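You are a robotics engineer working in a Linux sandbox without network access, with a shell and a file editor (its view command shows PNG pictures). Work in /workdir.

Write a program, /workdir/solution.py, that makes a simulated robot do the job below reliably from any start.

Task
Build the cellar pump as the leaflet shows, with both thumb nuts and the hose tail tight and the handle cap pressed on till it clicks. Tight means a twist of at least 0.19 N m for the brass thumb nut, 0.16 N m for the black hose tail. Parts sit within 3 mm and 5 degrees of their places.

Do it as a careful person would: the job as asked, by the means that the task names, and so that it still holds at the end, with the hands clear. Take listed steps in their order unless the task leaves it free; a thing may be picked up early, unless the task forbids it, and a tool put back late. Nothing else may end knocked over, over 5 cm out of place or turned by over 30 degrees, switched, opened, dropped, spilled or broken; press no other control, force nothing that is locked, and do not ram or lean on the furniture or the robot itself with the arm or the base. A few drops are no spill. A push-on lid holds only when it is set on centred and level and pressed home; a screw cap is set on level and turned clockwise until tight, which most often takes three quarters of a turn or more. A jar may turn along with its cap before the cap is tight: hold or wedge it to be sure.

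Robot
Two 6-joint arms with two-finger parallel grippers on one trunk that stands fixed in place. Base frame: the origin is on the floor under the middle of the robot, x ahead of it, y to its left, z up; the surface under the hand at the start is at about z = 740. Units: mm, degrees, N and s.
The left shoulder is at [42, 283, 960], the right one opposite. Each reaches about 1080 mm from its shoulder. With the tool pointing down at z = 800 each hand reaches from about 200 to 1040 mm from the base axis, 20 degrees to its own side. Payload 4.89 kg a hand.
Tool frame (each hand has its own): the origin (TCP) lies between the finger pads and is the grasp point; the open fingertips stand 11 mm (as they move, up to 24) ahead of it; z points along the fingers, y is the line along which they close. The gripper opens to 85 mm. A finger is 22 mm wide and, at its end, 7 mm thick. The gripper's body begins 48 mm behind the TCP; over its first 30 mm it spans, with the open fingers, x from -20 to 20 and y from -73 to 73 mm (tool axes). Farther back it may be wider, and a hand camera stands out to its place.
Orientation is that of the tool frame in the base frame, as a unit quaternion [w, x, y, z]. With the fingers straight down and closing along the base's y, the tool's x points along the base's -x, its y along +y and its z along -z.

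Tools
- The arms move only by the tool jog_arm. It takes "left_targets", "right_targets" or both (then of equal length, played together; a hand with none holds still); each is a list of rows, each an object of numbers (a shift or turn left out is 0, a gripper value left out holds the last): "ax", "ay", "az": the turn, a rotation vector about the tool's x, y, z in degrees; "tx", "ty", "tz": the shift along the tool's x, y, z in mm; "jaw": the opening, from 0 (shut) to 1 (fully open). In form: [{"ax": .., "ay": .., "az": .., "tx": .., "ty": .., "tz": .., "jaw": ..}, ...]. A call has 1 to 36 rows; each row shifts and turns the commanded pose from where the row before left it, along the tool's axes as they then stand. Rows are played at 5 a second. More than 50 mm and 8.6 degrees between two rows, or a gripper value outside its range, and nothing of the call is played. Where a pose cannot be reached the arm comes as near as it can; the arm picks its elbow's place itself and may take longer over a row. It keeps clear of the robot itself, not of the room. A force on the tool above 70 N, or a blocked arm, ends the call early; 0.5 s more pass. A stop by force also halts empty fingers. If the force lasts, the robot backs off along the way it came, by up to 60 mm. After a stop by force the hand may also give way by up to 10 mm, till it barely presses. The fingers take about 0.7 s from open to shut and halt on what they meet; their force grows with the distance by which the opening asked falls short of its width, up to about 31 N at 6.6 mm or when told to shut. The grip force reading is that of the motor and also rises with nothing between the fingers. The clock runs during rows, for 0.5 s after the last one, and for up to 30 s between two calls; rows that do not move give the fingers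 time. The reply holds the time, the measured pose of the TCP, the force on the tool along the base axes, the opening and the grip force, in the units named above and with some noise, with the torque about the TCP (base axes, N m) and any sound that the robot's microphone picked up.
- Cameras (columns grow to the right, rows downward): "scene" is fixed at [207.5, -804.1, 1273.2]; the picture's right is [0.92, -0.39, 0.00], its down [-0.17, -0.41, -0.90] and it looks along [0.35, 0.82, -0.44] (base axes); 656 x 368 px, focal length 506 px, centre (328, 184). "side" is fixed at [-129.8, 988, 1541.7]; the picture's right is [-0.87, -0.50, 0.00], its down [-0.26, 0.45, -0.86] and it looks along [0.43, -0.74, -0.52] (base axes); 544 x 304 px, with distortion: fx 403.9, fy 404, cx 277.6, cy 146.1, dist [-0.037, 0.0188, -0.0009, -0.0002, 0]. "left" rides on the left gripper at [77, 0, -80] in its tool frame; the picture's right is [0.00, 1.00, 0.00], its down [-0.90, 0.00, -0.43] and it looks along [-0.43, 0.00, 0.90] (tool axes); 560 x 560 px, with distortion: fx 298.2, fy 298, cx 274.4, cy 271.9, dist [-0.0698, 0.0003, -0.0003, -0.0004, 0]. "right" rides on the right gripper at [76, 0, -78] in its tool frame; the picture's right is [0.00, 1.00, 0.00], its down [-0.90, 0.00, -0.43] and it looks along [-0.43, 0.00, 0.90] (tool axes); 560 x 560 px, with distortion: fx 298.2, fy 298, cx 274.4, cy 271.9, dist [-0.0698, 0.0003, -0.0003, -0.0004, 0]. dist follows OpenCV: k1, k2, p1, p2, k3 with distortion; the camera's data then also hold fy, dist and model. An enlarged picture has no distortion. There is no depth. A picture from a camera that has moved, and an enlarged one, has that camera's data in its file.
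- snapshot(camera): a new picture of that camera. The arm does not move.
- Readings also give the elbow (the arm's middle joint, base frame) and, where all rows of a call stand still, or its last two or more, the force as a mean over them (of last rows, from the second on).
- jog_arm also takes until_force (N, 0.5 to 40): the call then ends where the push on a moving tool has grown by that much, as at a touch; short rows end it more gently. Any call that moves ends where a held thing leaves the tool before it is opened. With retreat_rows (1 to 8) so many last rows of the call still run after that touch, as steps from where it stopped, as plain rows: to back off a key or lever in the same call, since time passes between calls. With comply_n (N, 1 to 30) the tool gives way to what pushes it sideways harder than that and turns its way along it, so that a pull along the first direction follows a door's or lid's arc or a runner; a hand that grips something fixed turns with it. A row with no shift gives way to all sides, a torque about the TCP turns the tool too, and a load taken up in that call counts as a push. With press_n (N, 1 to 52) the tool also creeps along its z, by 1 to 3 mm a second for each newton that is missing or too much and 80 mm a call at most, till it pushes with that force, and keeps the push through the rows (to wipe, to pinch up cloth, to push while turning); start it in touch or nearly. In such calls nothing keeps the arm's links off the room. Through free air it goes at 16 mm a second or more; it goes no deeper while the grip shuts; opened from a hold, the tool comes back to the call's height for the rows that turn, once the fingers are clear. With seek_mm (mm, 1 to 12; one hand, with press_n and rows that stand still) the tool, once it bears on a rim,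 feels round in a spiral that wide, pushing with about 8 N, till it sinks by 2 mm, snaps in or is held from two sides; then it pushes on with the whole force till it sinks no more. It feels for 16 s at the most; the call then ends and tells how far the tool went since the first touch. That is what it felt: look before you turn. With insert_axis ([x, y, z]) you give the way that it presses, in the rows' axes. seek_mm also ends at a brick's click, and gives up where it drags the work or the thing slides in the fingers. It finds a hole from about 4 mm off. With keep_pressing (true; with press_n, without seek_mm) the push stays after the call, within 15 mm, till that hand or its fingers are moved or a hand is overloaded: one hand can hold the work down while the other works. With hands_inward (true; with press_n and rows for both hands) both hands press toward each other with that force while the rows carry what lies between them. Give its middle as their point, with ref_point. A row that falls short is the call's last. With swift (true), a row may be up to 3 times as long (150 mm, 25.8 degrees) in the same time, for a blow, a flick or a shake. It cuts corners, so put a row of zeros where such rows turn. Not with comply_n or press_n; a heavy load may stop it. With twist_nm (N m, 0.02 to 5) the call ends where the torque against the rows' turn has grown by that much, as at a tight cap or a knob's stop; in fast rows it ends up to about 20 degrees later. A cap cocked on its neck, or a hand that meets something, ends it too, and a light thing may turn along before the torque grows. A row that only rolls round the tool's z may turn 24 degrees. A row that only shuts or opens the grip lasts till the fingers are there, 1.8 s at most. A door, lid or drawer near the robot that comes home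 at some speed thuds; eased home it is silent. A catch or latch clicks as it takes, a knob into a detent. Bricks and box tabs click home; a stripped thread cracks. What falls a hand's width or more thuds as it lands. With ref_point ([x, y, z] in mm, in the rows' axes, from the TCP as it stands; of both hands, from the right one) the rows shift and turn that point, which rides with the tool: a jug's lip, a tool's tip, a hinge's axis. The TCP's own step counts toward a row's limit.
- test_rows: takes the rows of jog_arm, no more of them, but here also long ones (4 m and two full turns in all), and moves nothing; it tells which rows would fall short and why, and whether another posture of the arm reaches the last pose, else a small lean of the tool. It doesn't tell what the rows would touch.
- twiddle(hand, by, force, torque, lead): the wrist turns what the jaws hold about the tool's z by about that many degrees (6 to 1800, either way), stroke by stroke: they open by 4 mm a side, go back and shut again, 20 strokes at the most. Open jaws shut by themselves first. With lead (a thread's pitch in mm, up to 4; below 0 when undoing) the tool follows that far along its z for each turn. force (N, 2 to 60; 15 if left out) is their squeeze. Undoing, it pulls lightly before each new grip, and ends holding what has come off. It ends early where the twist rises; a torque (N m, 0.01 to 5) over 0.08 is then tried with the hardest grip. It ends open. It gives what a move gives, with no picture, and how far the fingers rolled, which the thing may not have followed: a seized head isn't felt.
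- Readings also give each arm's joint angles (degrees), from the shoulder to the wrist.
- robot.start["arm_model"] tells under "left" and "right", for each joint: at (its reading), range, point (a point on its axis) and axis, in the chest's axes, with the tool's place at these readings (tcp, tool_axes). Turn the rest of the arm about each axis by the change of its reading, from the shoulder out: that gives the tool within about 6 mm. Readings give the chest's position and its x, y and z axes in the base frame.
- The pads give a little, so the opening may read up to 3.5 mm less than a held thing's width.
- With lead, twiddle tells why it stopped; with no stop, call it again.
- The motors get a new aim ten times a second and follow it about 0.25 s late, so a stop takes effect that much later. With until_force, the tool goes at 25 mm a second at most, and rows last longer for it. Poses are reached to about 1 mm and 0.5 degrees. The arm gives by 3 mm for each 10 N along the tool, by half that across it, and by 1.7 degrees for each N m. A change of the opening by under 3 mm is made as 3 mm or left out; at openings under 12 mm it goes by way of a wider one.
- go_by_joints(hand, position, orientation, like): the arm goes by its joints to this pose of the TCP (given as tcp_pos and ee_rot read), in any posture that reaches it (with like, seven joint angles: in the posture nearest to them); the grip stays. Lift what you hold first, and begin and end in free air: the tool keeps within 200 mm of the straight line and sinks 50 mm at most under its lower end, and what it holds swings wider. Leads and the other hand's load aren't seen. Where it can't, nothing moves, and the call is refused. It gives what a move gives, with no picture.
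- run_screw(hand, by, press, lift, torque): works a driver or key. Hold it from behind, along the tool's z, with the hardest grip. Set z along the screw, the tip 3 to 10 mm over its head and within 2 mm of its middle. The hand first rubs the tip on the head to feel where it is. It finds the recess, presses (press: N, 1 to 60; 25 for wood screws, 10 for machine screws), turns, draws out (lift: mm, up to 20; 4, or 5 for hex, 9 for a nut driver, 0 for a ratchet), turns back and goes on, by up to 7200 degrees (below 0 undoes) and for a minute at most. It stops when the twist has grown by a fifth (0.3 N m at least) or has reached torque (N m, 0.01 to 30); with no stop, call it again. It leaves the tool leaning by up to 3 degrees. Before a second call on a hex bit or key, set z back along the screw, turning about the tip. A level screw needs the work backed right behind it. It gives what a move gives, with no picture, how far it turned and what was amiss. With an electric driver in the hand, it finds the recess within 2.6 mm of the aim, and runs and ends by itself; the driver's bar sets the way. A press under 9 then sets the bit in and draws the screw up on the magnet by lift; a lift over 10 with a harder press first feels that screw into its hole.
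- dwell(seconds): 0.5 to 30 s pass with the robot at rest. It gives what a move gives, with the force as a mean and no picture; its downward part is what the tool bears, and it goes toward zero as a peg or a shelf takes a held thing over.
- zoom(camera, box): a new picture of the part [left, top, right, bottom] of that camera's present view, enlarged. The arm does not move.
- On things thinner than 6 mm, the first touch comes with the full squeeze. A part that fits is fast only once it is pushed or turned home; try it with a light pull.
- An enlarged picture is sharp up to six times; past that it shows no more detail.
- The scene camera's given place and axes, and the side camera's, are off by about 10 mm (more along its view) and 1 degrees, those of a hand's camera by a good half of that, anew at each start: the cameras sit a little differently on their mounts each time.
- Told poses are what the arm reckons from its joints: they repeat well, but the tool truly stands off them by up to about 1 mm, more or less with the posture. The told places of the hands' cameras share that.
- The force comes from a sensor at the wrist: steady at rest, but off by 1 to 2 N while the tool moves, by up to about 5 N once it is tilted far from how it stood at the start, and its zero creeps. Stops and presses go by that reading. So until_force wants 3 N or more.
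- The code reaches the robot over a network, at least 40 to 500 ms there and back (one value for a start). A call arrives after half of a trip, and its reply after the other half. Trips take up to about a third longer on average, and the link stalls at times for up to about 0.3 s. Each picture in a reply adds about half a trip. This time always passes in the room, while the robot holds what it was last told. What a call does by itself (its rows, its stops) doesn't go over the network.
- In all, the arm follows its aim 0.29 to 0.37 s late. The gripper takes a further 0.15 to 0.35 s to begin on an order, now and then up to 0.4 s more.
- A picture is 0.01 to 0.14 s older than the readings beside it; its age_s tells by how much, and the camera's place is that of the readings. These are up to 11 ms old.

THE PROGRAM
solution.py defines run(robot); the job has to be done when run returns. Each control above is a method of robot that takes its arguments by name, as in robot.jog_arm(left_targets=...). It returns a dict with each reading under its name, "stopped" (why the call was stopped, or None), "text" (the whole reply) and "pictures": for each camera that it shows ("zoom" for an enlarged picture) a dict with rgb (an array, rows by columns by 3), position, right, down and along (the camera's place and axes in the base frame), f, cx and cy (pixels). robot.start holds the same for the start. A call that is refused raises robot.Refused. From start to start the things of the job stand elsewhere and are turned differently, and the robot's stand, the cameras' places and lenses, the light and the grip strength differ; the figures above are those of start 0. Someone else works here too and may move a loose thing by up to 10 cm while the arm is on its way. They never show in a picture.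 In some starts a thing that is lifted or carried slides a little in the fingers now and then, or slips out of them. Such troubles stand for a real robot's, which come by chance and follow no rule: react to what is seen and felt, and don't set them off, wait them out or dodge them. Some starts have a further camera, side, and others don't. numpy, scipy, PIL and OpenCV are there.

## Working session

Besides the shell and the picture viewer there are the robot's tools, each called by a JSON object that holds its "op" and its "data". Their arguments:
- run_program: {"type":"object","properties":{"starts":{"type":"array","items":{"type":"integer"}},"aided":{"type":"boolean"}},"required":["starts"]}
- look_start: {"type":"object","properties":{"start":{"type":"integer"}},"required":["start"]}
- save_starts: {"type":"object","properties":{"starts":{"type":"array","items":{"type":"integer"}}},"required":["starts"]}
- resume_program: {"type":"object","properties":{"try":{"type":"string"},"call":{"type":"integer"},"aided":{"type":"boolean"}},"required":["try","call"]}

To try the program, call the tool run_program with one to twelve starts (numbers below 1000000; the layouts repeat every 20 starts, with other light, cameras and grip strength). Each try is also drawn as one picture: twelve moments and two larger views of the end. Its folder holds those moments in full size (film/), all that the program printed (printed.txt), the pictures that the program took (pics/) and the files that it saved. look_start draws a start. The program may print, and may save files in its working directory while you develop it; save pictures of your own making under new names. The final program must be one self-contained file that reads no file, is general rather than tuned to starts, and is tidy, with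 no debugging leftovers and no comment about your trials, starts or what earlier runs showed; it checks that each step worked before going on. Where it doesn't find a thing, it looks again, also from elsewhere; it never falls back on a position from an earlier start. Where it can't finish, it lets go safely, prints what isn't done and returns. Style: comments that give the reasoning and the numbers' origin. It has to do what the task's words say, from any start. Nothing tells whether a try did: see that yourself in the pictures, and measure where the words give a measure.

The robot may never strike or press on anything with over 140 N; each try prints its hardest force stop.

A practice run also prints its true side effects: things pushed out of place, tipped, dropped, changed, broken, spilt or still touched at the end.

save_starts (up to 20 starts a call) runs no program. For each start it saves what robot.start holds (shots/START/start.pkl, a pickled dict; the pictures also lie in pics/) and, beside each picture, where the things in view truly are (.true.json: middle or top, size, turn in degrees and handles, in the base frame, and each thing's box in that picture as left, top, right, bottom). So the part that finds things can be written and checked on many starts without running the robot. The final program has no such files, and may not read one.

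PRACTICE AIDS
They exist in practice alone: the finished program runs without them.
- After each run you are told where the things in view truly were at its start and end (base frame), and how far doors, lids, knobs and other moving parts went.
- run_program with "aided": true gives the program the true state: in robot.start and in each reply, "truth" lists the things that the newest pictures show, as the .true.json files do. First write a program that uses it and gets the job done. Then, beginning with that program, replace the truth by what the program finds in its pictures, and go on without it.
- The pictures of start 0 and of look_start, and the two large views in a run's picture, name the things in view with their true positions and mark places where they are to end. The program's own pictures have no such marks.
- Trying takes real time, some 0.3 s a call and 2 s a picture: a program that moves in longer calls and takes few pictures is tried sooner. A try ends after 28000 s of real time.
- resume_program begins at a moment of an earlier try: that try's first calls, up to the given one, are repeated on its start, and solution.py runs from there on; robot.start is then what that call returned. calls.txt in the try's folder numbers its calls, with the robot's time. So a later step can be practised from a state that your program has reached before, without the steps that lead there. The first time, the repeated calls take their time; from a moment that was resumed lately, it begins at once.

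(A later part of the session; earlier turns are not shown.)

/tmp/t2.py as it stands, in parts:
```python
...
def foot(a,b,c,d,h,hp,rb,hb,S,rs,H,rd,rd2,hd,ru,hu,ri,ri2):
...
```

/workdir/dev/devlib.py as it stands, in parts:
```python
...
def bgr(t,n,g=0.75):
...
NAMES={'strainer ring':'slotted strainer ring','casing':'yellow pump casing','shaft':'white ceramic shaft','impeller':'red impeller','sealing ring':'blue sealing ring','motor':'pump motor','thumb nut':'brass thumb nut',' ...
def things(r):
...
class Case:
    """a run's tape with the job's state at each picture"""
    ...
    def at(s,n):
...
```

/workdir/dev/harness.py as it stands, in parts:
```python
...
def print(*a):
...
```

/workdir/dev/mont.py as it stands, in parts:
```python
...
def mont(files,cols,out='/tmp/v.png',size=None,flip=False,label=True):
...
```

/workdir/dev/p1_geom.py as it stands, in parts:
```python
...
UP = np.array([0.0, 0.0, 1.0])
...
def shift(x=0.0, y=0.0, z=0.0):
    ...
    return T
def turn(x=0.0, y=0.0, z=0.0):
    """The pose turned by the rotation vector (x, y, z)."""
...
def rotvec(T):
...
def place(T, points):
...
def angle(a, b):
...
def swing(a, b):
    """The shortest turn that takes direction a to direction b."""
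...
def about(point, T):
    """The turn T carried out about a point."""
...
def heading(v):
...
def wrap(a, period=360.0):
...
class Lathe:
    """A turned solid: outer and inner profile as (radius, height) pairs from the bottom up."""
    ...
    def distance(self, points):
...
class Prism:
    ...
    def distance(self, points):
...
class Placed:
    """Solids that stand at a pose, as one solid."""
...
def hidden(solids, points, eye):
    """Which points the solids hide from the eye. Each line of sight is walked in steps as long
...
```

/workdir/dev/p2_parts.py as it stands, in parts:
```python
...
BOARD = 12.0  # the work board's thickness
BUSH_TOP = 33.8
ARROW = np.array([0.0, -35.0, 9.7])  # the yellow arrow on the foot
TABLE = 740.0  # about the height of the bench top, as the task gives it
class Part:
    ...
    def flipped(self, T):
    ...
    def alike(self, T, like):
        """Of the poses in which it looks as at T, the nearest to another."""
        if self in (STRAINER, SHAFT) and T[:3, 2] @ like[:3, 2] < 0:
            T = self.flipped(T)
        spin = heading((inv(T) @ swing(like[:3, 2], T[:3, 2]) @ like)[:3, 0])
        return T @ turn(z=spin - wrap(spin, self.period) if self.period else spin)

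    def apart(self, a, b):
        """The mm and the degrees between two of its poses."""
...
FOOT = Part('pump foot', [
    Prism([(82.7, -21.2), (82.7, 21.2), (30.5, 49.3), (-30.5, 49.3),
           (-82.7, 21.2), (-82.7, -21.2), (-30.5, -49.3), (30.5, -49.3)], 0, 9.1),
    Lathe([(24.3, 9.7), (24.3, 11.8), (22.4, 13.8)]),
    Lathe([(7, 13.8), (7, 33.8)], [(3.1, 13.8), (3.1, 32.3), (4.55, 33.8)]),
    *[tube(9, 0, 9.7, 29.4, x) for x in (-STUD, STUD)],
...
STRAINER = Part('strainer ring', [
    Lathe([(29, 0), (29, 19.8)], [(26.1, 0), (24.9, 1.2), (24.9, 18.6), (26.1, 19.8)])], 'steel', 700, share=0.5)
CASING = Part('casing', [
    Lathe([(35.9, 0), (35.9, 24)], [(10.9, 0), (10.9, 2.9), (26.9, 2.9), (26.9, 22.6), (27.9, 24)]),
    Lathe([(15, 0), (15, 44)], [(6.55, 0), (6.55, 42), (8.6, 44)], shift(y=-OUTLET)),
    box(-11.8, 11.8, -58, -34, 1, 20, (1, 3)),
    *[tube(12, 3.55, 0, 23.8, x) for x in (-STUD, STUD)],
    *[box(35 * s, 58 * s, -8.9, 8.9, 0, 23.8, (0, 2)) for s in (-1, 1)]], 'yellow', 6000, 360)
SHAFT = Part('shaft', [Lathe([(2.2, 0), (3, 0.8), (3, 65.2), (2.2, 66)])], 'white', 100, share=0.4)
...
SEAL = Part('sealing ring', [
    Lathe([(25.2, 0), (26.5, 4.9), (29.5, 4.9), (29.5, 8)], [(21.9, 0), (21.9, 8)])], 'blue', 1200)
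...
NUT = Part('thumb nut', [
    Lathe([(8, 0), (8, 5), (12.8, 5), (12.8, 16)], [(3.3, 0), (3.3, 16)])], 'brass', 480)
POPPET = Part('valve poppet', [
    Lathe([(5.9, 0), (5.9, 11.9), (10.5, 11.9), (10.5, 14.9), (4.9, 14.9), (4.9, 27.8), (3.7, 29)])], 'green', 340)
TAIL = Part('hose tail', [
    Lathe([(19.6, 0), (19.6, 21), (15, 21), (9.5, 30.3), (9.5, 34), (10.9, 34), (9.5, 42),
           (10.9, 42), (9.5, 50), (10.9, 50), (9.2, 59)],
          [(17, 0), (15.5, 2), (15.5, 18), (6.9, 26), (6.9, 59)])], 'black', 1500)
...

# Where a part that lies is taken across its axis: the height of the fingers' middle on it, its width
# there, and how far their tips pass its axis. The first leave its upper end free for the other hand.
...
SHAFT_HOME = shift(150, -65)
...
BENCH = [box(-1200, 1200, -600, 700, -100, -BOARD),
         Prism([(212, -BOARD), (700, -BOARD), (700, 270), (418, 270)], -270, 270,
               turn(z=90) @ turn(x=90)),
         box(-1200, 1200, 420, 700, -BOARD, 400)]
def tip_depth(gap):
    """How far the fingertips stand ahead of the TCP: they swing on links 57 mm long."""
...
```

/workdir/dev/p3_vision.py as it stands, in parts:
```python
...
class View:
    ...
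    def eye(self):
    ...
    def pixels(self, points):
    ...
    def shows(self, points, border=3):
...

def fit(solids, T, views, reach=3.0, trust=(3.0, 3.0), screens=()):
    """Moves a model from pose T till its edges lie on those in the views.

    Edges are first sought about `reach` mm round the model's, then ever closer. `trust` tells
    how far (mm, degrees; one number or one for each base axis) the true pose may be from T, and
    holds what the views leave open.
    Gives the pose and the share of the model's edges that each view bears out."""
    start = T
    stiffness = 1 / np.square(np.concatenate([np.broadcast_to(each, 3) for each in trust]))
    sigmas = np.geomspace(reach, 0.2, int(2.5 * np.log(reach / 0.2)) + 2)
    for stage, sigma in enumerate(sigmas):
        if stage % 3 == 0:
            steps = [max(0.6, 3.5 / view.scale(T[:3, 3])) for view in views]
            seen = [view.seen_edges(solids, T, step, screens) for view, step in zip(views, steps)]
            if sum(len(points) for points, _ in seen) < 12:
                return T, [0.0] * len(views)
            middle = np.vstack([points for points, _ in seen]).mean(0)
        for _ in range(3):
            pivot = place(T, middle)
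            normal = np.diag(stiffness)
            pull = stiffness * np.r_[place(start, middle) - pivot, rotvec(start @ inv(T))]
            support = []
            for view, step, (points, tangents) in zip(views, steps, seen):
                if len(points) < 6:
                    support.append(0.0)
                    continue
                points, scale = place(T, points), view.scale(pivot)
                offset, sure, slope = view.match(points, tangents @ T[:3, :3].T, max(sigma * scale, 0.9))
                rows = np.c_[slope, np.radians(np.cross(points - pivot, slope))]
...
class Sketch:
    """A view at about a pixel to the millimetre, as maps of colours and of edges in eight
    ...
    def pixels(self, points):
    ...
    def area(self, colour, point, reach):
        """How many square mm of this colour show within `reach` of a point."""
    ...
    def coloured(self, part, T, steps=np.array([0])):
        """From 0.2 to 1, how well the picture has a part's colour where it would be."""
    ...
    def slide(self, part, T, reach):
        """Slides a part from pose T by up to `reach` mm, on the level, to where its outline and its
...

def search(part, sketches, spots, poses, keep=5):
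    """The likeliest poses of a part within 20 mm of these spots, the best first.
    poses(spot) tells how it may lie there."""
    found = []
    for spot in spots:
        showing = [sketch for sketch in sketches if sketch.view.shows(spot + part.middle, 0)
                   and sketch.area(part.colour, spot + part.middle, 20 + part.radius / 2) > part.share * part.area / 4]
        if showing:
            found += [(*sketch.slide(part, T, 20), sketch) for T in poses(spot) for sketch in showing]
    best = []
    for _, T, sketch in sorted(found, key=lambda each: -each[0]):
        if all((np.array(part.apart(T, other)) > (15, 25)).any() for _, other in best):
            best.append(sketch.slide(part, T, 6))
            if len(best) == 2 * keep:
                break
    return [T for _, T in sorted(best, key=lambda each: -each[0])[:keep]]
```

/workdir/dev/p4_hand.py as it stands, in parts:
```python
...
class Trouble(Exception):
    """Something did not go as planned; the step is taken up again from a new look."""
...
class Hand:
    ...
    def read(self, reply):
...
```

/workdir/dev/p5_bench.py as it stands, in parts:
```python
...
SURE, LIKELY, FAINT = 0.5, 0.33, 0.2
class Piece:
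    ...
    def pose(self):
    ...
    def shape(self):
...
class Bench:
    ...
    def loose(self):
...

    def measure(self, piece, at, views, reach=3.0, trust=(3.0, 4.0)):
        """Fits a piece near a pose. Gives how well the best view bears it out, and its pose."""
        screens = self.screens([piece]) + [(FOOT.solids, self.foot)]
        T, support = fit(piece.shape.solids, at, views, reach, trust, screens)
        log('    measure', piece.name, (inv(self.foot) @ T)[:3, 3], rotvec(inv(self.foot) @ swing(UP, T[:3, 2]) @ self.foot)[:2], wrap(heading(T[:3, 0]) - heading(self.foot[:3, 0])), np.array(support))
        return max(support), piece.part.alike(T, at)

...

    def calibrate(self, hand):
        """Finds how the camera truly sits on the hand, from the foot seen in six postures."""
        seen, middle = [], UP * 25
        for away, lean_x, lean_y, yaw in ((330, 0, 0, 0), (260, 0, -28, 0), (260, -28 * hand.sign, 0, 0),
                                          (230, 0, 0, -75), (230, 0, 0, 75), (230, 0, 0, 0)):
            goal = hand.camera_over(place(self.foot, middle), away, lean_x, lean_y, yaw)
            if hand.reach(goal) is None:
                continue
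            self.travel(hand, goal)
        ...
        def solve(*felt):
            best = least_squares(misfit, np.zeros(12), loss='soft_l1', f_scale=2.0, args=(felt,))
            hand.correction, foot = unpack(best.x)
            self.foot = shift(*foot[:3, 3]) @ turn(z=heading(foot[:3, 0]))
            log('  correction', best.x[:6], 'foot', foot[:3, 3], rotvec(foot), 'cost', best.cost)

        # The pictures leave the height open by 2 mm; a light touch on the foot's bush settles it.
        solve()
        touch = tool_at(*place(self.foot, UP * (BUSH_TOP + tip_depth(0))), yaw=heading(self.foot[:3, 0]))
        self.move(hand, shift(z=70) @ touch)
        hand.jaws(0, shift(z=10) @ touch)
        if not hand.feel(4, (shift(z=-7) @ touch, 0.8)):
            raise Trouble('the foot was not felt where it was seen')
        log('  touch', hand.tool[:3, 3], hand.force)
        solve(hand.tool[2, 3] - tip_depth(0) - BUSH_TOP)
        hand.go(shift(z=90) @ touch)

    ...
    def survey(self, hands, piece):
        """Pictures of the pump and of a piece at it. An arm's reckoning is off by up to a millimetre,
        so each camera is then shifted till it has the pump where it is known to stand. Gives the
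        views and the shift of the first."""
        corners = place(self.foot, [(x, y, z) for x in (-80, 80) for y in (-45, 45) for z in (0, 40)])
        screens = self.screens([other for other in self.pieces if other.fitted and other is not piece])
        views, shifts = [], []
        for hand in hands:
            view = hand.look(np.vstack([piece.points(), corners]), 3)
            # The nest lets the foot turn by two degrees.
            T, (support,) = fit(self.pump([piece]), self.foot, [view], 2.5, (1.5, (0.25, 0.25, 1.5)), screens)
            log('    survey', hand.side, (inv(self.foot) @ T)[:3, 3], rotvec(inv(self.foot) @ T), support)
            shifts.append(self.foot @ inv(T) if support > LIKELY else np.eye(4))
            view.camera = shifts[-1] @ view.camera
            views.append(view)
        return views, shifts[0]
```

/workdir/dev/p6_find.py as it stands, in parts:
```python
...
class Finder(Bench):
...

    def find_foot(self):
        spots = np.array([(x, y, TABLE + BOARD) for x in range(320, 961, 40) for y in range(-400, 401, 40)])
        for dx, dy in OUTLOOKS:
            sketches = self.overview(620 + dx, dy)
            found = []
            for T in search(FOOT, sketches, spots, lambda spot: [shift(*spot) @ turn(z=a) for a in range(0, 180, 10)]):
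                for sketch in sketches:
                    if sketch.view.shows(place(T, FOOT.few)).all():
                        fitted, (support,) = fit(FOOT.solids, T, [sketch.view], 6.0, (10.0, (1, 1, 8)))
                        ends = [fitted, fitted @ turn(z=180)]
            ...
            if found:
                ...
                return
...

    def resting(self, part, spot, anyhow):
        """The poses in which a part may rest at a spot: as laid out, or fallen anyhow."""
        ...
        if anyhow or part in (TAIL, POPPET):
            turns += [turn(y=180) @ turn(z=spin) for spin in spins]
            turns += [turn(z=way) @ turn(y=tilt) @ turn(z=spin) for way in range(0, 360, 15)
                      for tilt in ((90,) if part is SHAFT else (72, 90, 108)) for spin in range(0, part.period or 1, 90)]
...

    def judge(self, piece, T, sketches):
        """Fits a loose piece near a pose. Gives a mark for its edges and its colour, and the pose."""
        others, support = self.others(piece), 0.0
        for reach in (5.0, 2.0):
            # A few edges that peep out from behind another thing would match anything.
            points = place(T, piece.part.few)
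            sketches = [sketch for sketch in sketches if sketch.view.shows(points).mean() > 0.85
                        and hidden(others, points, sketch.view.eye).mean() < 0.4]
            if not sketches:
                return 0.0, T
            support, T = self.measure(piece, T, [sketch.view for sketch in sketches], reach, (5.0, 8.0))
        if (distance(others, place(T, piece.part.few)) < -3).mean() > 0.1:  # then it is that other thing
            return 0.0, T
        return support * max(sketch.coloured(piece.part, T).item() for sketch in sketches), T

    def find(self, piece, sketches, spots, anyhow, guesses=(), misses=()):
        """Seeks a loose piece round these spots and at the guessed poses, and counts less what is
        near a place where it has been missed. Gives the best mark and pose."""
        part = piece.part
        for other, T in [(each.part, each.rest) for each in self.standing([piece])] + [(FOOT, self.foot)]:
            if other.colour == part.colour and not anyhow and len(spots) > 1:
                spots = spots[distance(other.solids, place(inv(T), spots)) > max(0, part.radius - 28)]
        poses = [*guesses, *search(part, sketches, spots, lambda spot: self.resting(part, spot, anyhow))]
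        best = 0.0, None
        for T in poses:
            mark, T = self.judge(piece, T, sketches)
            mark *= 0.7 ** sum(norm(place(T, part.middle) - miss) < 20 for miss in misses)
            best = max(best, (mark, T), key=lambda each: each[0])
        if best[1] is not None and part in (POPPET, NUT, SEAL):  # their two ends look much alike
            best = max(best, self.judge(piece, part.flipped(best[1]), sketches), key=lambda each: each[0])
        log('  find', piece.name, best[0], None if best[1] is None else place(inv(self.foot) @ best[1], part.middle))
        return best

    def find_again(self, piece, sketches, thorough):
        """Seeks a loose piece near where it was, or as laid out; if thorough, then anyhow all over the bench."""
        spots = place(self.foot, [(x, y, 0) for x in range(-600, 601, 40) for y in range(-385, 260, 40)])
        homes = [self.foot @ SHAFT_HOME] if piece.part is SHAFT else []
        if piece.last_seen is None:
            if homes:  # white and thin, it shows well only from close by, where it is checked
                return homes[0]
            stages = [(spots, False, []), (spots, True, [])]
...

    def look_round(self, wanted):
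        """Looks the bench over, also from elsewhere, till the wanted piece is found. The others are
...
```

View /tmp/v.png

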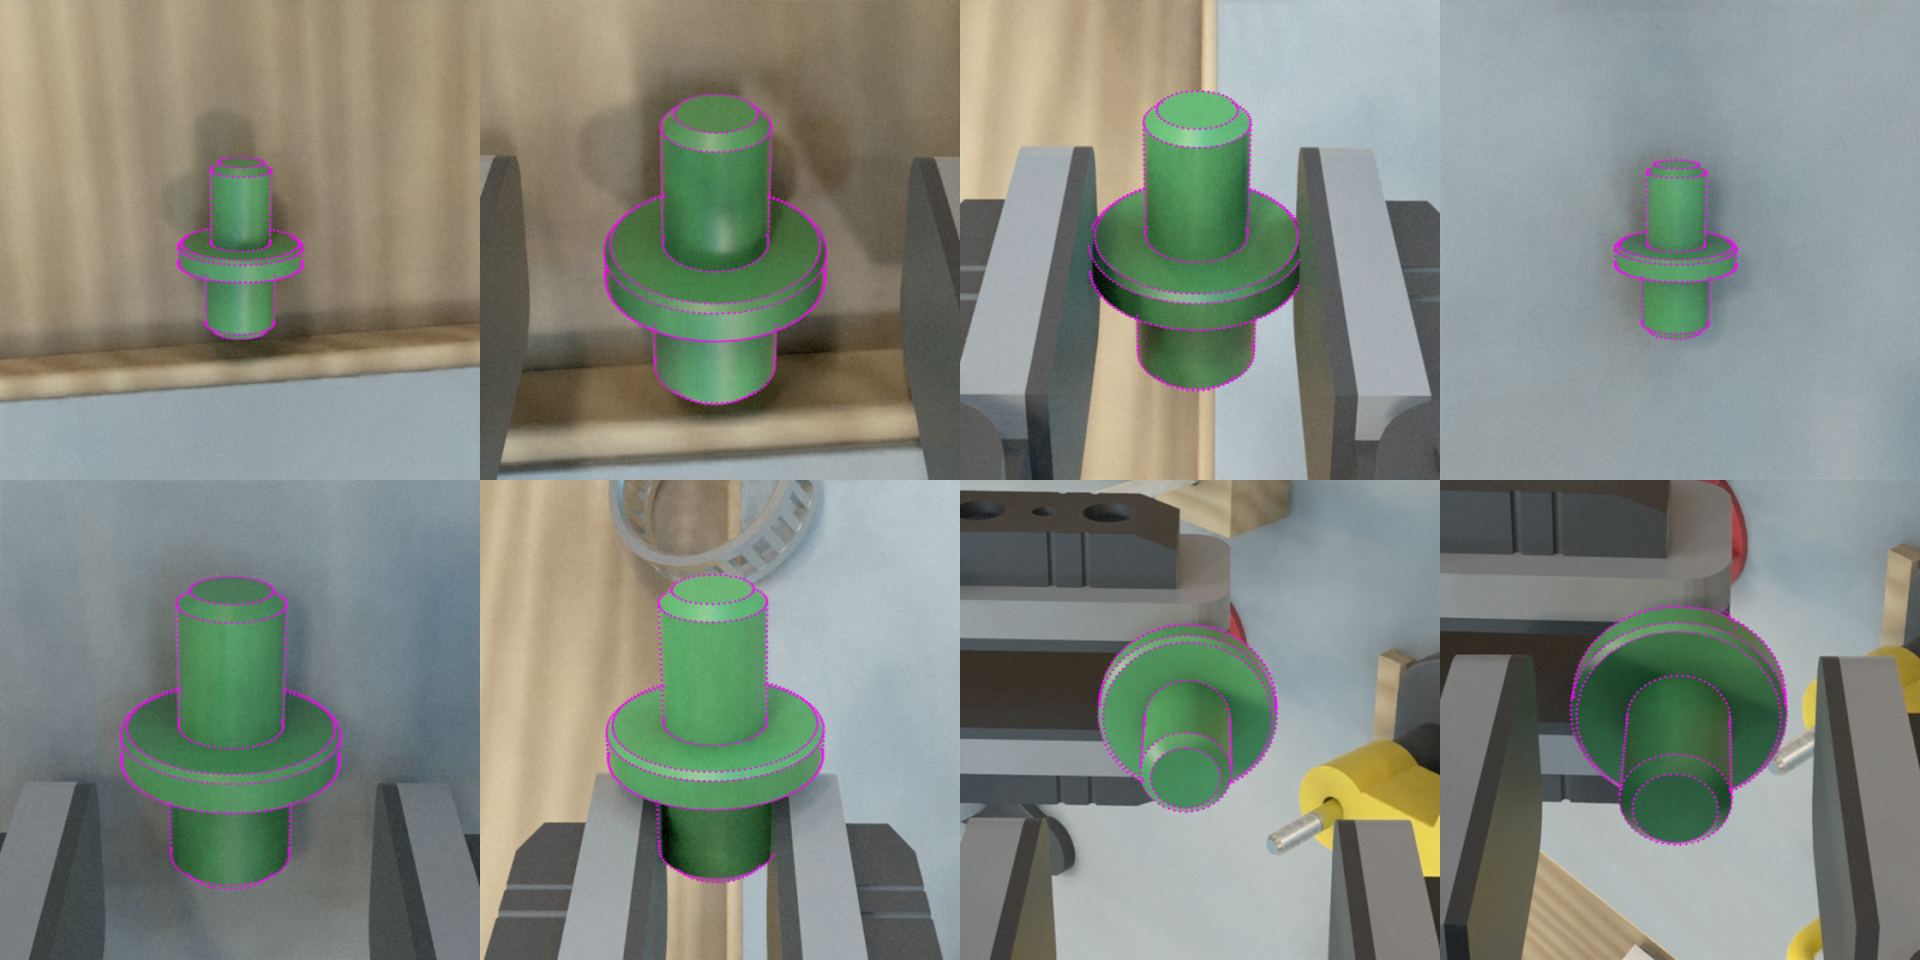

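```bash
cd /workdir/dev; mkdir -p old/v3; cp p*.py y_test.py old/v3/; python3 - <<'E'
s=open('p2_parts.py').read()
s=s.replace("Lathe([(5.9, 0), (5.9, 11.9), (10.5, 11.9), (10.5, 14.9), (4.9, 14.9), (4.9, 27.8), (3.7, 29)])], 'green', 340)",
"Lathe([(4.75, 0), (5.95, 1.2), (5.95, 12), (10.5, 12), (10.5, 14.9), (9.9, 15.5), (5, 15.5), (5, 27.8), (3.8, 29)])],\n    'green', 340)")
s=s.replace("BUSH_TOP = 33.8\n","ON_BUSH = 57.6  # the TCP's height over the foot's underside when the shut fingertips touch its bush\n")
open('p2_parts.py','w').write(s)
s=open('p3_vision.py').read()
s=s.replace("def fit(solids, T, views, reach=3.0, trust=(3.0, 3.0), screens=()):","def fit(solids, T, views, reach, trust, screens=(), axes=np.eye(3)):")
s=s.replace("one number or one for each base axis)","one number or one for each of the axes)")
s=s.replace("    stiffness = 1 / np.square(np.concatenate([np.broadcast_to(each, 3) for each in trust]))\n",
"    root = np.kron(np.eye(2), axes) / np.concatenate([np.broadcast_to(each, 3) for each in trust])\n    stiffness = root @ root.T\n")
s=s.replace("normal = np.diag(stiffness)","normal = stiffness.copy()").replace("pull = stiffness * np.r_","pull = stiffness @ np.r_")
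s=s.replace("def fit(solids","""# One picture tells little of a thing's distance and lean, and clutter draws a fit astray. So each
# is held to what the thing can do, in mm along three axes and degrees about them:
LEVEL = ((8, 8, 0.2), (0.1, 0.1, 8))  # slide and turn on what it stands on,
RESTING = ((3, 3, 1), 4)  # also lean a little,
GUIDED = ((0.5, 0.5, 3), (1.5, 1.5, 3))  # stay high on the pump,
PINCHED = ((0.5, 0.4, 2), (0.5, 2, 1))  # slide and swing between the pads (tool axes).


def fit(solids""")
open('p3_vision.py','w').write(s)
s=open('p5_bench.py').read()
s=s.replace("UP * (BUSH_TOP + tip_depth(0)))","UP * ON_BUSH)").replace("solve(hand.tool[2, 3] - tip_depth(0) - BUSH_TOP)","solve(hand.tool[2, 3] - ON_BUSH)")
a=s.index("    def measure(self"); b=s.index("    def calibrate")
s=s[:a]+'''    def measure(self, piece, at, views, reach, trust, axes=np.eye(3)):
        """Fits a piece near a pose. Gives how well the best view bears it out, and its pose."""
        screens = self.screens([piece]) + [(FOOT.solids, self.foot)]
        T, support = fit(piece.shape.solids, at, views, reach, trust, screens, axes)
        log('    measure', piece.name, (inv(self.foot) @ T)[:3, 3], rotvec(inv(self.foot) @ swing(UP, T[:3, 2]) @ self.foot)[:2], wrap(heading(T[:3, 0]) - heading(self.foot[:3, 0])), np.array(support))
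        return max(support), piece.part.alike(T, at)

    def measure_held(self, piece, views, offset=np.eye(4)):
        """Finds how the piece sits in the fingers now: it may have slid or swung between the pads.
        `offset` takes this arm's poses to those of the views."""
        tool = offset @ piece.hand.tool
        before, axes = tool @ piece.grasp, tool[:3, :3]
        support, T = self.measure(piece, before, views, 2.0, PINCHED, axes)
        if support < SURE or piece.part.apart(T, before)[0] > 2:
            pads = place(tool, UP * (tip_depth(piece.hand.gap) - 10))
            slides = [shift(z=-down) @ about(pads, turn(*axes[:, 1] * tilt))
                      for down in (-4, 0, 4, 8, 13) for tilt in (0, -8, 8, -18, 18)]
            better, other = max((self.measure(piece, slide @ before, views, 2.5, PINCHED, axes) for slide in slides),
                                key=lambda each: each[0])
            if better > support + 0.1:
                support, T = self.measure(piece, other, views, 1.5, PINCHED, axes)
        log('  held', piece.name, support, (inv(before) @ T)[:3, 3], rotvec(inv(before) @ T))
        if support < LIKELY:
            raise Trouble(f'the {piece.name} is not seen in the fingers')
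        piece.grasp = inv(tool) @ T

'''+s[b:]
s=s.replace("(1.5, (0.25, 0.25, 1.5))","(1.5, (0.05, 0.05, 1.5))")
open('p5_bench.py','w').write(s)
E
cat > /tmp/a.py <<'E'
exec(open('/workdir/dev/devlib.py').read())
def log(*a): print(*a)
for run in ('016_start10','016_start19'):
    c=Case(run); sk=[]
    for n in (41,42,43,44):
        job,hand,v=c.at(n); sk.append(Sketch(v,hand))
    tr=np.array([x for x in things(c.t[0][2]) if 'tail' in x['name']][0]['centre'])
    spot=tr*[1,1,0]+[0,0,752]
    for s in sk:
        if s.view.shows(tr[None]).all():
            r=sorted([s.slide(TAIL,T,20) for T in job.resting(TAIL,spot,False)],key=lambda e:-e[0])[:3]
            print(run,s.area('black',tr,35),[(round(m,2),place(T,TAIL.middle)-tr) for m,T in r], s.hsv[tuple(s.pixels(tr).astype(int)[::-1])])
    if run.endswith('10'): ims=[bgr(c.t,n,1) for n in (41,42,43,44)]
    else: ims+=[bgr(c.t,n,1) for n in (41,42,43,44)]
mont(ims,4,size=480)
E
python3 /tmp/a.py
```

```text
016_start10 2745.4425094584635 [(np.float64(0.33), array([ 1.38, -1.51,  4.  ])), (np.float64(0.29), array([-0.  ,  0.  , -0.63])), (np.float64(0.23), array([-2.7 , -0.28,  6.76]))] [207.69   0.15   0.48]
016_start19 2814.829900749137 [(np.float64(0.33), array([ 0.  , -0.  ,  0.96])), (np.float64(0.28), array([2.81, 1.44, 5.6 ])), (np.float64(0.25), array([-0.01,  1.66,  8.35]))] [210.     0.19   0.41]
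```

View /tmp/v.png

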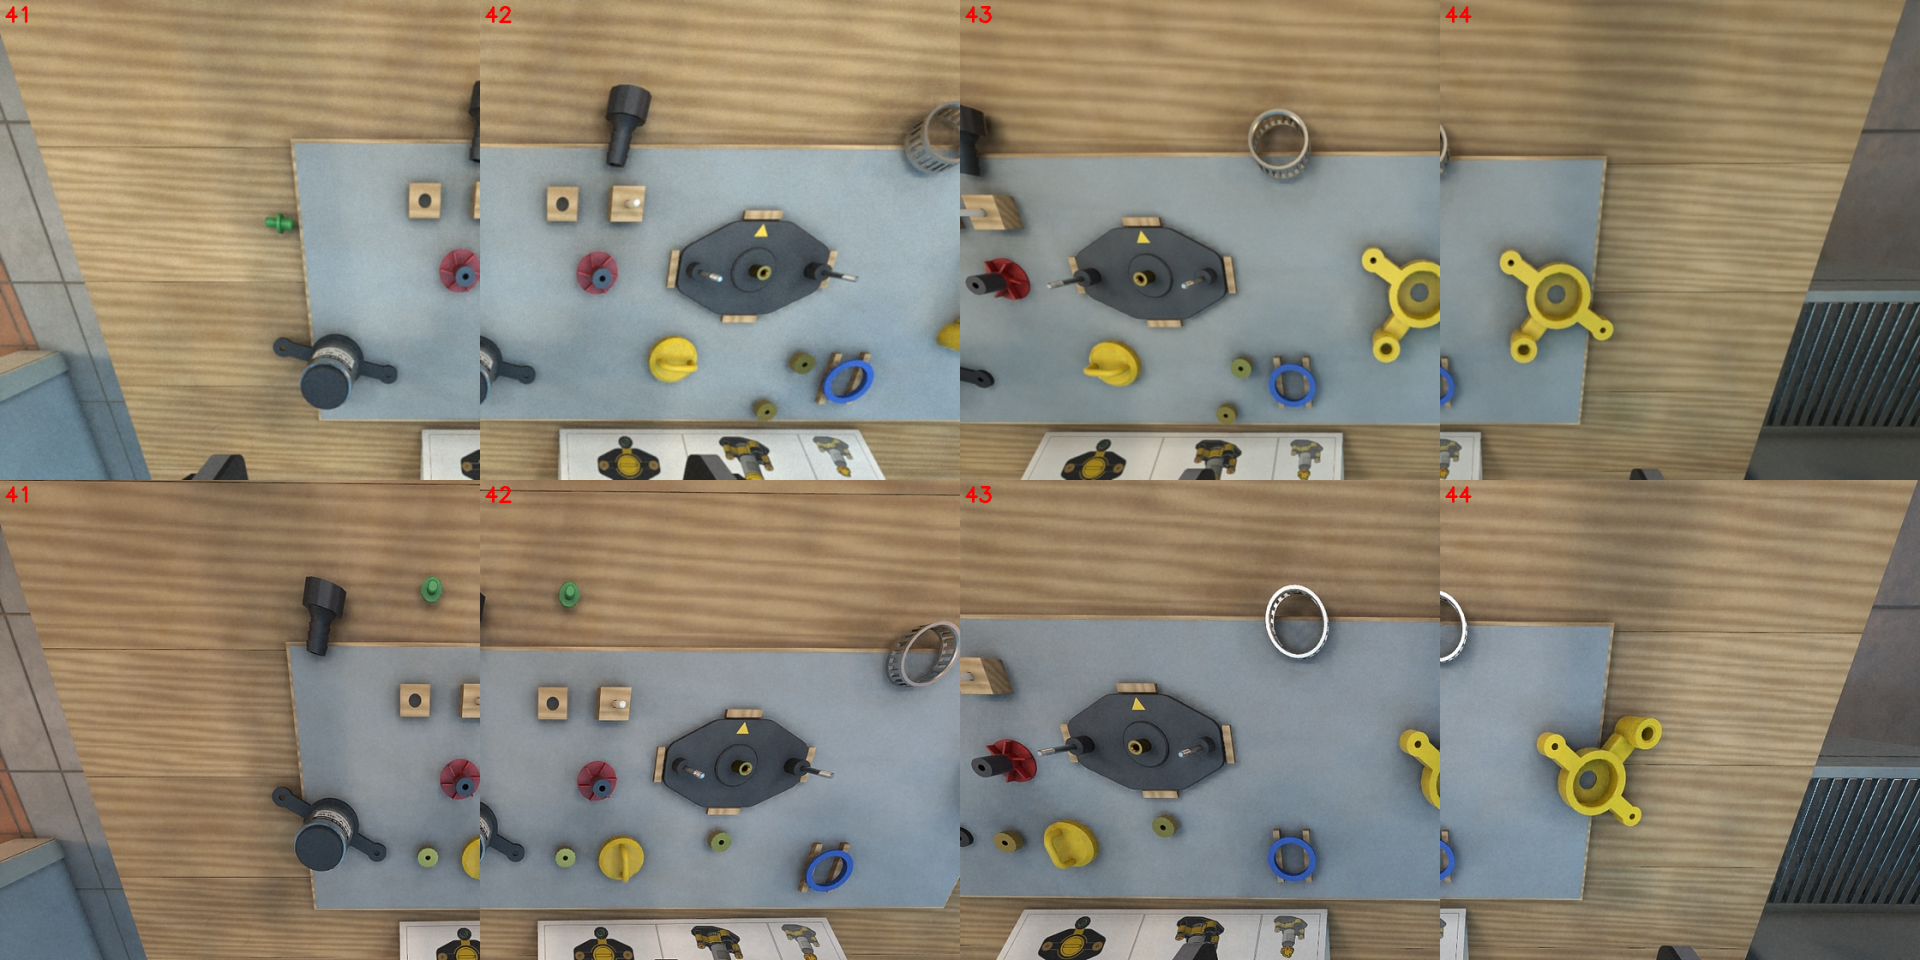

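```bash
cd /workdir/dev; grep "^#44 .*hose" ../runs/016_start10/log.txt ../runs/016_start19/log.txt | cut -c1-150; grep -n "def resting" -A28 p6_find.py | head -5
```

```text
../runs/016_start10/log.txt:#44 84s     measure hose tail [140.21 262.82  17.49] [  1.05 103.97] -166.26 [0.04 0.04 0.29]
../runs/016_start10/log.txt:#44 84s     measure hose tail [139.97 254.49  16.53] [  2.18 103.56] -158.56 [0.05 0.04]
../runs/016_start10/log.txt:#44 84s     measure hose tail [115.59 250.34  27.25] [ -38.64 -113.06] -3.81 [0.26 0.12]
../runs/016_start10/log.txt:#44 84s     measure hose tail [115.69 251.07  27.14] [ -35.9  -113.85] -32.68 [0.24 0.13]
../runs/016_start10/log.txt:#44 84s     measure hose tail [-159.23  113.93   57.46] [-166.47  -12.1 ] -179.35 [0.11 0.32]
../runs/016_start10/log.txt:#44 84s     measure hose tail [-159.22  113.89   57.44] [-166.44  -11.86] -179.82 [0.11 0.32]
../runs/016_start10/log.txt:#44 84s     measure hose tail [120.05 236.55  49.75] [ -27.58 -172.54] 171.83 [0.27 0.06]
../runs/016_start10/log.txt:#44 84s     measure hose tail [120.35 235.87  51.4 ] [ -22.73 -173.43] 175.72 [0.26 0.07]
../runs/016_start10/log.txt:#44 84s     measure hose tail [-60.35 242.72  27.89] [ 45.77 100.  ] 165.43 [0.16 0.16]
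../runs/016_start10/log.txt:#44 84s     measure hose tail [-60.38 242.4   27.76] [ 43.87 101.17] 163.96 [0.15 0.16]
../runs/016_start10/log.txt:#44 84s   find hose tail 0.24 [ 91.18 258.8   12.67]
../runs/016_start19/log.txt:#44 73s     measure hose tail [160.74 255.91  22.18] [-45.46  90.78] -151.6 [0.3]
../runs/016_start19/log.txt:#44 73s     measure hose tail [-158.12  114.24   56.78] [-143.8  -103.27] -179.09 [0.1  0.35]
../runs/016_start19/log.txt:#44 73s     measure hose tail [-158.14  114.25   56.79] [-147.53  -97.92] -179.96 [0.1  0.35]
../runs/016_start19/log.txt:#44 73s     measure hose tail [176.26 263.26  22.92] [ 38.64 -77.76] -158.11 [0.26]
../runs/016_start19/log.txt:#44 73s     measure hose tail [171.26 259.02  31.66] [ 39.09 -79.67] -158.54 [0.27]
../runs/016_start19/log.txt:#44 73s     measure hose tail [182.58 266.91  13.65] [  4.43 -82.69] 175.95 [0.28]
../runs/016_start19/log.txt:#44 73s     measure hose tail [182.68 266.99  13.56] [  4.46 -82.73] 178.12 [0.27]
../runs/016_start19/log.txt:#44 73s     measure hose tail [127.89  12.7   24.07] [-18.    89.03] 117.57 [0.08 0.31]
../runs/016_start19/log.txt:#44 73s     measure hose tail [127.76  12.72  24.26] [-17.27  89.41] -114.53 [0.09 0.29]
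../runs/016_start19/log.txt:#44 73s   find hose tail 0.27 [153.45 265.41  17.24]
37:    def resting(self, part, spot, anyhow):
38-        """The poses in which a part may rest at a spot: as laid out, or fallen anyhow."""
39-        local = place(inv(self.foot), spot) * [1, 1, 0]
40-        spins = np.arange(0, part.period or 1, 10)
41-        turns = [turn(z=spin) for spin in spins]
```

```bash
cd /workdir/dev; python3 - <<'E'
s=open('p3_vision.py').read()
a=s.index("def search(")
s=s[:a]+'''def search(part, sketches, spots, poses, free=lambda T: True):
    """The four likeliest poses of a part within 20 mm of these spots, the best first. poses(spot)
    tells how it may lie there, and free(T) whether there is room for it. The second pass takes up
    the best places anew, as the ground there may be higher or lower than at the spots."""
    for reach, distinct in ((20, (25, 360)), (7, (15, 25))):
        found, best = [], []
        for spot in spots:
            showing = [sketch for sketch in sketches if sketch.view.shows(spot, 0)
                       and sketch.area(part.colour, spot, 20 + part.radius / 2) > part.share * part.area / 4]
            if showing:
                found += [sketch.slide(part, T, reach) for T in poses(spot) for sketch in showing]
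        for _, T in sorted(found, key=lambda each: -each[0])[:400]:
            if len(best) < 4 and all((np.array(part.apart(T, other)) > distinct).any() for other in best) and free(T):
                best.append(T)
        spots = [place(T, part.middle) for T in best]
    return best
'''
open('p3_vision.py','w').write(s)
s=open('p6_find.py').read()
s=s.replace("(x, y, TABLE + BOARD) for x","(x, y, TABLE + 30) for x")
s=s.replace("lambda spot: [shift(*spot) @ turn(z=a) for a in range(0, 180, 10)]):","level):")
s=s.replace("    def find_foot(self):\n","""    def find_foot(self):
        def level(spot):
            return [shift(*spot[:2], TABLE + BOARD) @ turn(z=spin) for spin in range(0, 180, 10)]

""")
s=s.replace("            turns += [turn(y=180) @ turn(z=spin) for spin in spins]\n","            turns += [turn(y=180) @ turn(z=spin) for spin in spins if part not in REVERSIBLE]\n")
a=s.index("    def judge("); b=s.index("    def look_round")
s=s[:a]+'''    def judge(self, piece, T, sketches):
        """Fits a loose piece near a pose. Gives a mark for its edges and its colour, and the pose."""
        # A few edges that peep out from behind another thing would match anything.
        points, others = place(T, piece.part.few), self.others(piece)
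        sketches = [sketch for sketch in sketches if sketch.view.shows(points).mean() > 0.85
                    and hidden(others, points, sketch.view.eye).mean() < 0.65]
        if not sketches:
            return 0.0, T
        views = [sketch.view for sketch in sketches]
        support, T = self.measure(piece, T, views, 3.0, LEVEL)
        better, leaning = self.measure(piece, T, views, 2.0, RESTING)
        if better > support + 0.03:
            support, T = better, leaning
        if piece.part in REVERSIBLE and T[2, 2] < 0:
            T = piece.part.flipped(T)
        # Upside down is the less likely where the pictures leave it open.
        return (support * max(sketch.coloured(piece.part, T).item() for sketch in sketches)
                * (0.85 if T[2, 2] < -0.7 else 1)), T

    def find(self, piece, sketches, spots, anyhow, guesses=(), misses=()):
        """Seeks a loose piece round these spots and at the guessed poses, and counts less what is
        near a place where it has been missed. Gives the best mark and pose."""
        part, others = piece.part, self.others(piece) + [Placed(BENCH[1:], self.foot)]

        def free(T):
            return (distance(others, place(T, part.few)) < 1).mean() < 0.25

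        best = 0.0, None
        for T in (*guesses, *search(part, sketches, spots, lambda spot: self.resting(part, spot, anyhow), free)):
            mark, T = self.judge(piece, T, sketches)
            mark *= 0.7 ** sum(norm(place(T, part.middle) - miss) < 20 for miss in misses)
            best = max(best, (mark, T), key=lambda each: each[0])
        if best[1] is not None and part in (POPPET, NUT, SEAL):  # their two ends look much alike
            best = max(best, self.judge(piece, part.flipped(best[1]), sketches), key=lambda each: each[0])
        log('  find', piece.name, best[0], None if best[1] is None else (place(inv(self.foot) @ best[1], part.middle), round(angle(best[1][:3, 2], UP))))
        return best

    def find_again(self, piece, sketches, thorough):
        """Seeks a loose piece near where it was, or as laid out; if thorough, then anyhow all over the bench."""
        spots = place(self.foot, [(x, y, 15) for x in range(-600, 601, 40) for y in range(-400, 201, 40)])
        homes = [self.foot @ SHAFT_HOME] if piece.part is SHAFT else []
        if piece.last_seen is None:
            if homes:  # white and thin, it shows well only from close by, where it is checked
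                return homes[0]
            stages = [(spots[distance(self.others(piece), spots) > piece.part.radius - 40], False, []), (spots, True, [])]
        else:
            # Someone may have moved it by 100 mm; what fell may have rolled, or be on its seat.
            near = spots[norm((spots - piece.last_seen)[:, :2], axis=1) < 170]
            seats = [shift(z=higher) @ self.foot @ piece.seat for higher in np.arange(0, piece.bears + 2, 3)]
            stages = [(near, True, seats + homes), (spots, True, [])]
        best = FAINT, None
        for stage in stages[:1 + thorough]:
            best = max(best, self.find(piece, sketches, *stage, piece.misses), key=lambda each: each[0])
            if best[0] > LIKELY:
                break
        return best[1]

'''+s[b:]
open('p6_find.py','w').write(s)
s=open('p2_parts.py').read()
s=s.replace("self in (STRAINER, SHAFT)","self in REVERSIBLE").replace("# Where a part that lies is","REVERSIBLE = (STRAINER, SHAFT)  # the same either way up\n\n# Where a part that lies is")
open('p2_parts.py','w').write(s)
E
cat > t_find.py <<'E'
"""overview and close looks of recorded runs with the present code: t_find.py RUN FIRST_OVERVIEW [close looks n:piece ...]"""
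exec(open('/workdir/dev/devlib.py').read())
def log(*a): pass
def err(c,p,T,n=0):
    if T is None: return 'NONE'
    m=place(T,p.part.middle+[0,-23.5*(p.part is CASING),0]); th=[x for k in (n,0) for x in things(c.t[k][2]) if x['name']==NAMES[p.name]] if 'truth' in c.t[0][2] else []
    if not th: return str(m)
    x=min(th,key=lambda x:norm(x['centre']-m)); e=norm(x['centre']-m)
    return f"e{e:.0f}{'!!!' if e>8 else ''} t{angle(T[:3,2],UP):.0f}/{x['tilt']}"
c=Case(sys.argv[1]); n0=int(sys.argv[2])
if n0:
    sk=[]
    for n in range(n0,n0+4):
        job,hand,v=c.at(n); sk.append(Sketch(v,hand))
    out=[]
    for p in job.loose(): p.rest=p.last_seen=None
    for p in sorted(job.loose(),key=lambda p:-p.part.area):
        t0=time.process_time(); T=p.rest=job.find_again(p,sk,False); dt=time.process_time()-t0
        out.append(f"{p.name[:6]} {job.judge(p,T,sk)[0] if T is not None else 0:.2f} {err(c,p,T)} {dt:.0f}s")
    print(sys.argv[1],' | '.join(out),flush=True)
for a in sys.argv[3:]:
    n,k=map(int,a.split(':')); job,hand,v=c.at(n); p=job.pieces[k]; t0=time.process_time()
    m,T=job.find(p,[Sketch(v,hand)],[place(p.rest,p.part.middle)],p.last_seen is not None,[p.rest])
    print('  ',n,p.name,round(m,2),err(c,p,T,n),place(inv(job.foot),T[:3,3]),round(time.process_time()-t0,1))
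E
(python3 t_find.py 016_start0 41 47:0 49:0 51:0 60:0;python3 t_find.py 016_start10 41 47:1 65:8 67:8 84:8 86:8 128:8 130:8) > /tmp/o1 & (python3 t_find.py 016_start19 41 47:1 60:1 77:8 79:8 110:8 112:8;python3 t_find.py 016_start3 41 63:4 101:4 109:5 124:6 133:6 135:6 164:6 192:7 264:6 266:6 268:6); wait; cat /tmp/o1
```

```text
016_start19 casing 0.68 e3 t14/14 4s | motor 0.48 e1 t0/0 6s | handle 0.64 e3 t0/0 2s | impell 0.61 e2 t0/0 0s | hose t 0.35 e1 t87/87 13s | sealin 0.76 e2 t0/0 1s | strain 0.67 e3 t0/0 1s | thumb  0.72 e2 t0/0 1s | thumb  0.68 e3 t2/0 1s | valve  0.46 e1 t0/0 1s | shaft 0.31 e1 t0/0 0s
   47 casing 0.73 e2 t14/14 [-337.1    34.27    1.97] 1.1
   60 casing 0.75 e2 t0/0 [-336.16   38.89   -0.97] 3.9
   77 valve poppet 0.72 e1 t0/0 [ 201.26 -164.89  -12.03] 0.7
   79 valve poppet 0.52 e1 t0/0 [ 200.99 -164.98  -12.29] 0.7
   110 valve poppet 0.77 e1 t3/4 [  1.46 -70.43  58.59] 1.2
   112 valve poppet 0.57 e2 t4/4 [  1.04 -70.83  58.29] 1.5
016_start3 casing 0.70 e1 t0/0 4s | motor 0.52 e0 t8/8 5s | handle 0.60 e2 t0/0 2s | impell 0.62 e1 t0/0 0s | hose t 0.52 e1 t104/104 11s | sealin 0.74 e1 t0/0 1s | strain 0.71 e1 t0/0 1s | thumb  0.75 e1 t4/0 1s | thumb  0.73 e1 t0/0 1s | valve  0.41 e1 t0/0 1s | shaft 0.27 e1 t0/0 0s
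   63 sealing ring 0.88 e2 t0/0 [-149.89  132.81    7.55] 0.5
   101 sealing ring 0.9 e1 t2/2 [ 1.95  0.11 48.58] 2.1
   109 motor 0.63 e1 t8/8 [363.46  80.37  -1.85] 0.9
   124 thumb nut 0.71 e2 t0/0 [-222.71   30.92   -0.95] 0.3
   133 thumb nut 0.67 e2 t0/0 [-222.74   31.32   -1.34] 0.7
   135 thumb nut 0.64 e2 t0/0 [-222.96   30.78   -1.7 ] 0.7
   164 thumb nut 0.71 e2 t0/0 [-65.88   0.32  66.46] 1.5
   192 thumb nut 0.56 e1 t2/0 [-132.97   71.06   -0.52] 0.3
   264 thumb nut 0.69 e1 t1/0 [-65.97   0.28  64.81] 1.4
   266 thumb nut 0.33 e4 t66/0 [-56.78   5.77  68.85] 1.9
   268 thumb nut 0.67 e1 t0/0 [-66.44   0.08  65.25] 1.5
016_start0 casing 0.67 e1 t0/0 5s | motor 0.54 e2 t0/0 5s | handle 0.56 e3 t0/0 2s | impell 0.58 e1 t0/0 0s | hose t 0.47 e3 t104/104 12s | sealin 0.75 e2 t1/0 1s | strain 0.73 e1 t0/0 1s | thumb  0.87 e2 t14/0 1s | thumb  0.72 e2 t3/0 1s | valve  0.46 e1 t0/0 1s | shaft 0.23 e1 t0/0 0s
   47 strainer ring 0.77 e2 t0/0 [-181.5   -89.33   -1.56] 0.3
   49 strainer ring 0.74 e2 t0/0 [-181.42  -89.38   -1.22] 0.3
   51 strainer ring 0.77 e2 t0/0 [-181.6   -89.35   -1.32] 0.3
   60 strainer ring 0.82 e2 t0/0 [-181.53  -89.85   -1.09] 0.9
016_start10 casing 0.66 e1 t0/0 4s | motor 0.45 e2 t0/0 6s | handle 0.57 e2 t0/0 2s | impell 0.59 e1 t0/0 1s | hose t 0.41 e2 t87/86 12s | sealin 0.70 e1 t0/0 1s | strain 0.61 e4 t24/25 1s | thumb  0.63 e1 t0/0 1s | thumb  0.59 e2 t0/0 1s | valve  0.26 e1 t90/90 0s | shaft 0.36 e1 t0/0 0s
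   47 casing 0.77 e2 t0/0 [-304.82   20.04   -0.39] 1.1
   65 valve poppet 0.43 e2 t90/90 [355.74 -42.08  -2.54] 0.7
   67 valve poppet 0.46 e3 t90/90 [355.36 -41.94  -3.35] 0.8
   84 valve poppet 0.51 e1 t90/90 [293.99 -60.44  10.49] 0.7
   86 valve poppet 0.49 e2 t90/90 [294.32 -60.27   9.52] 0.7
   128 valve poppet 0.81 e1 t4/4 [ -0.13 -68.68  58.41] 1.1
   130 valve poppet 0.61 e1 t4/4 [ -0.39 -68.84  57.46] 1.8
```

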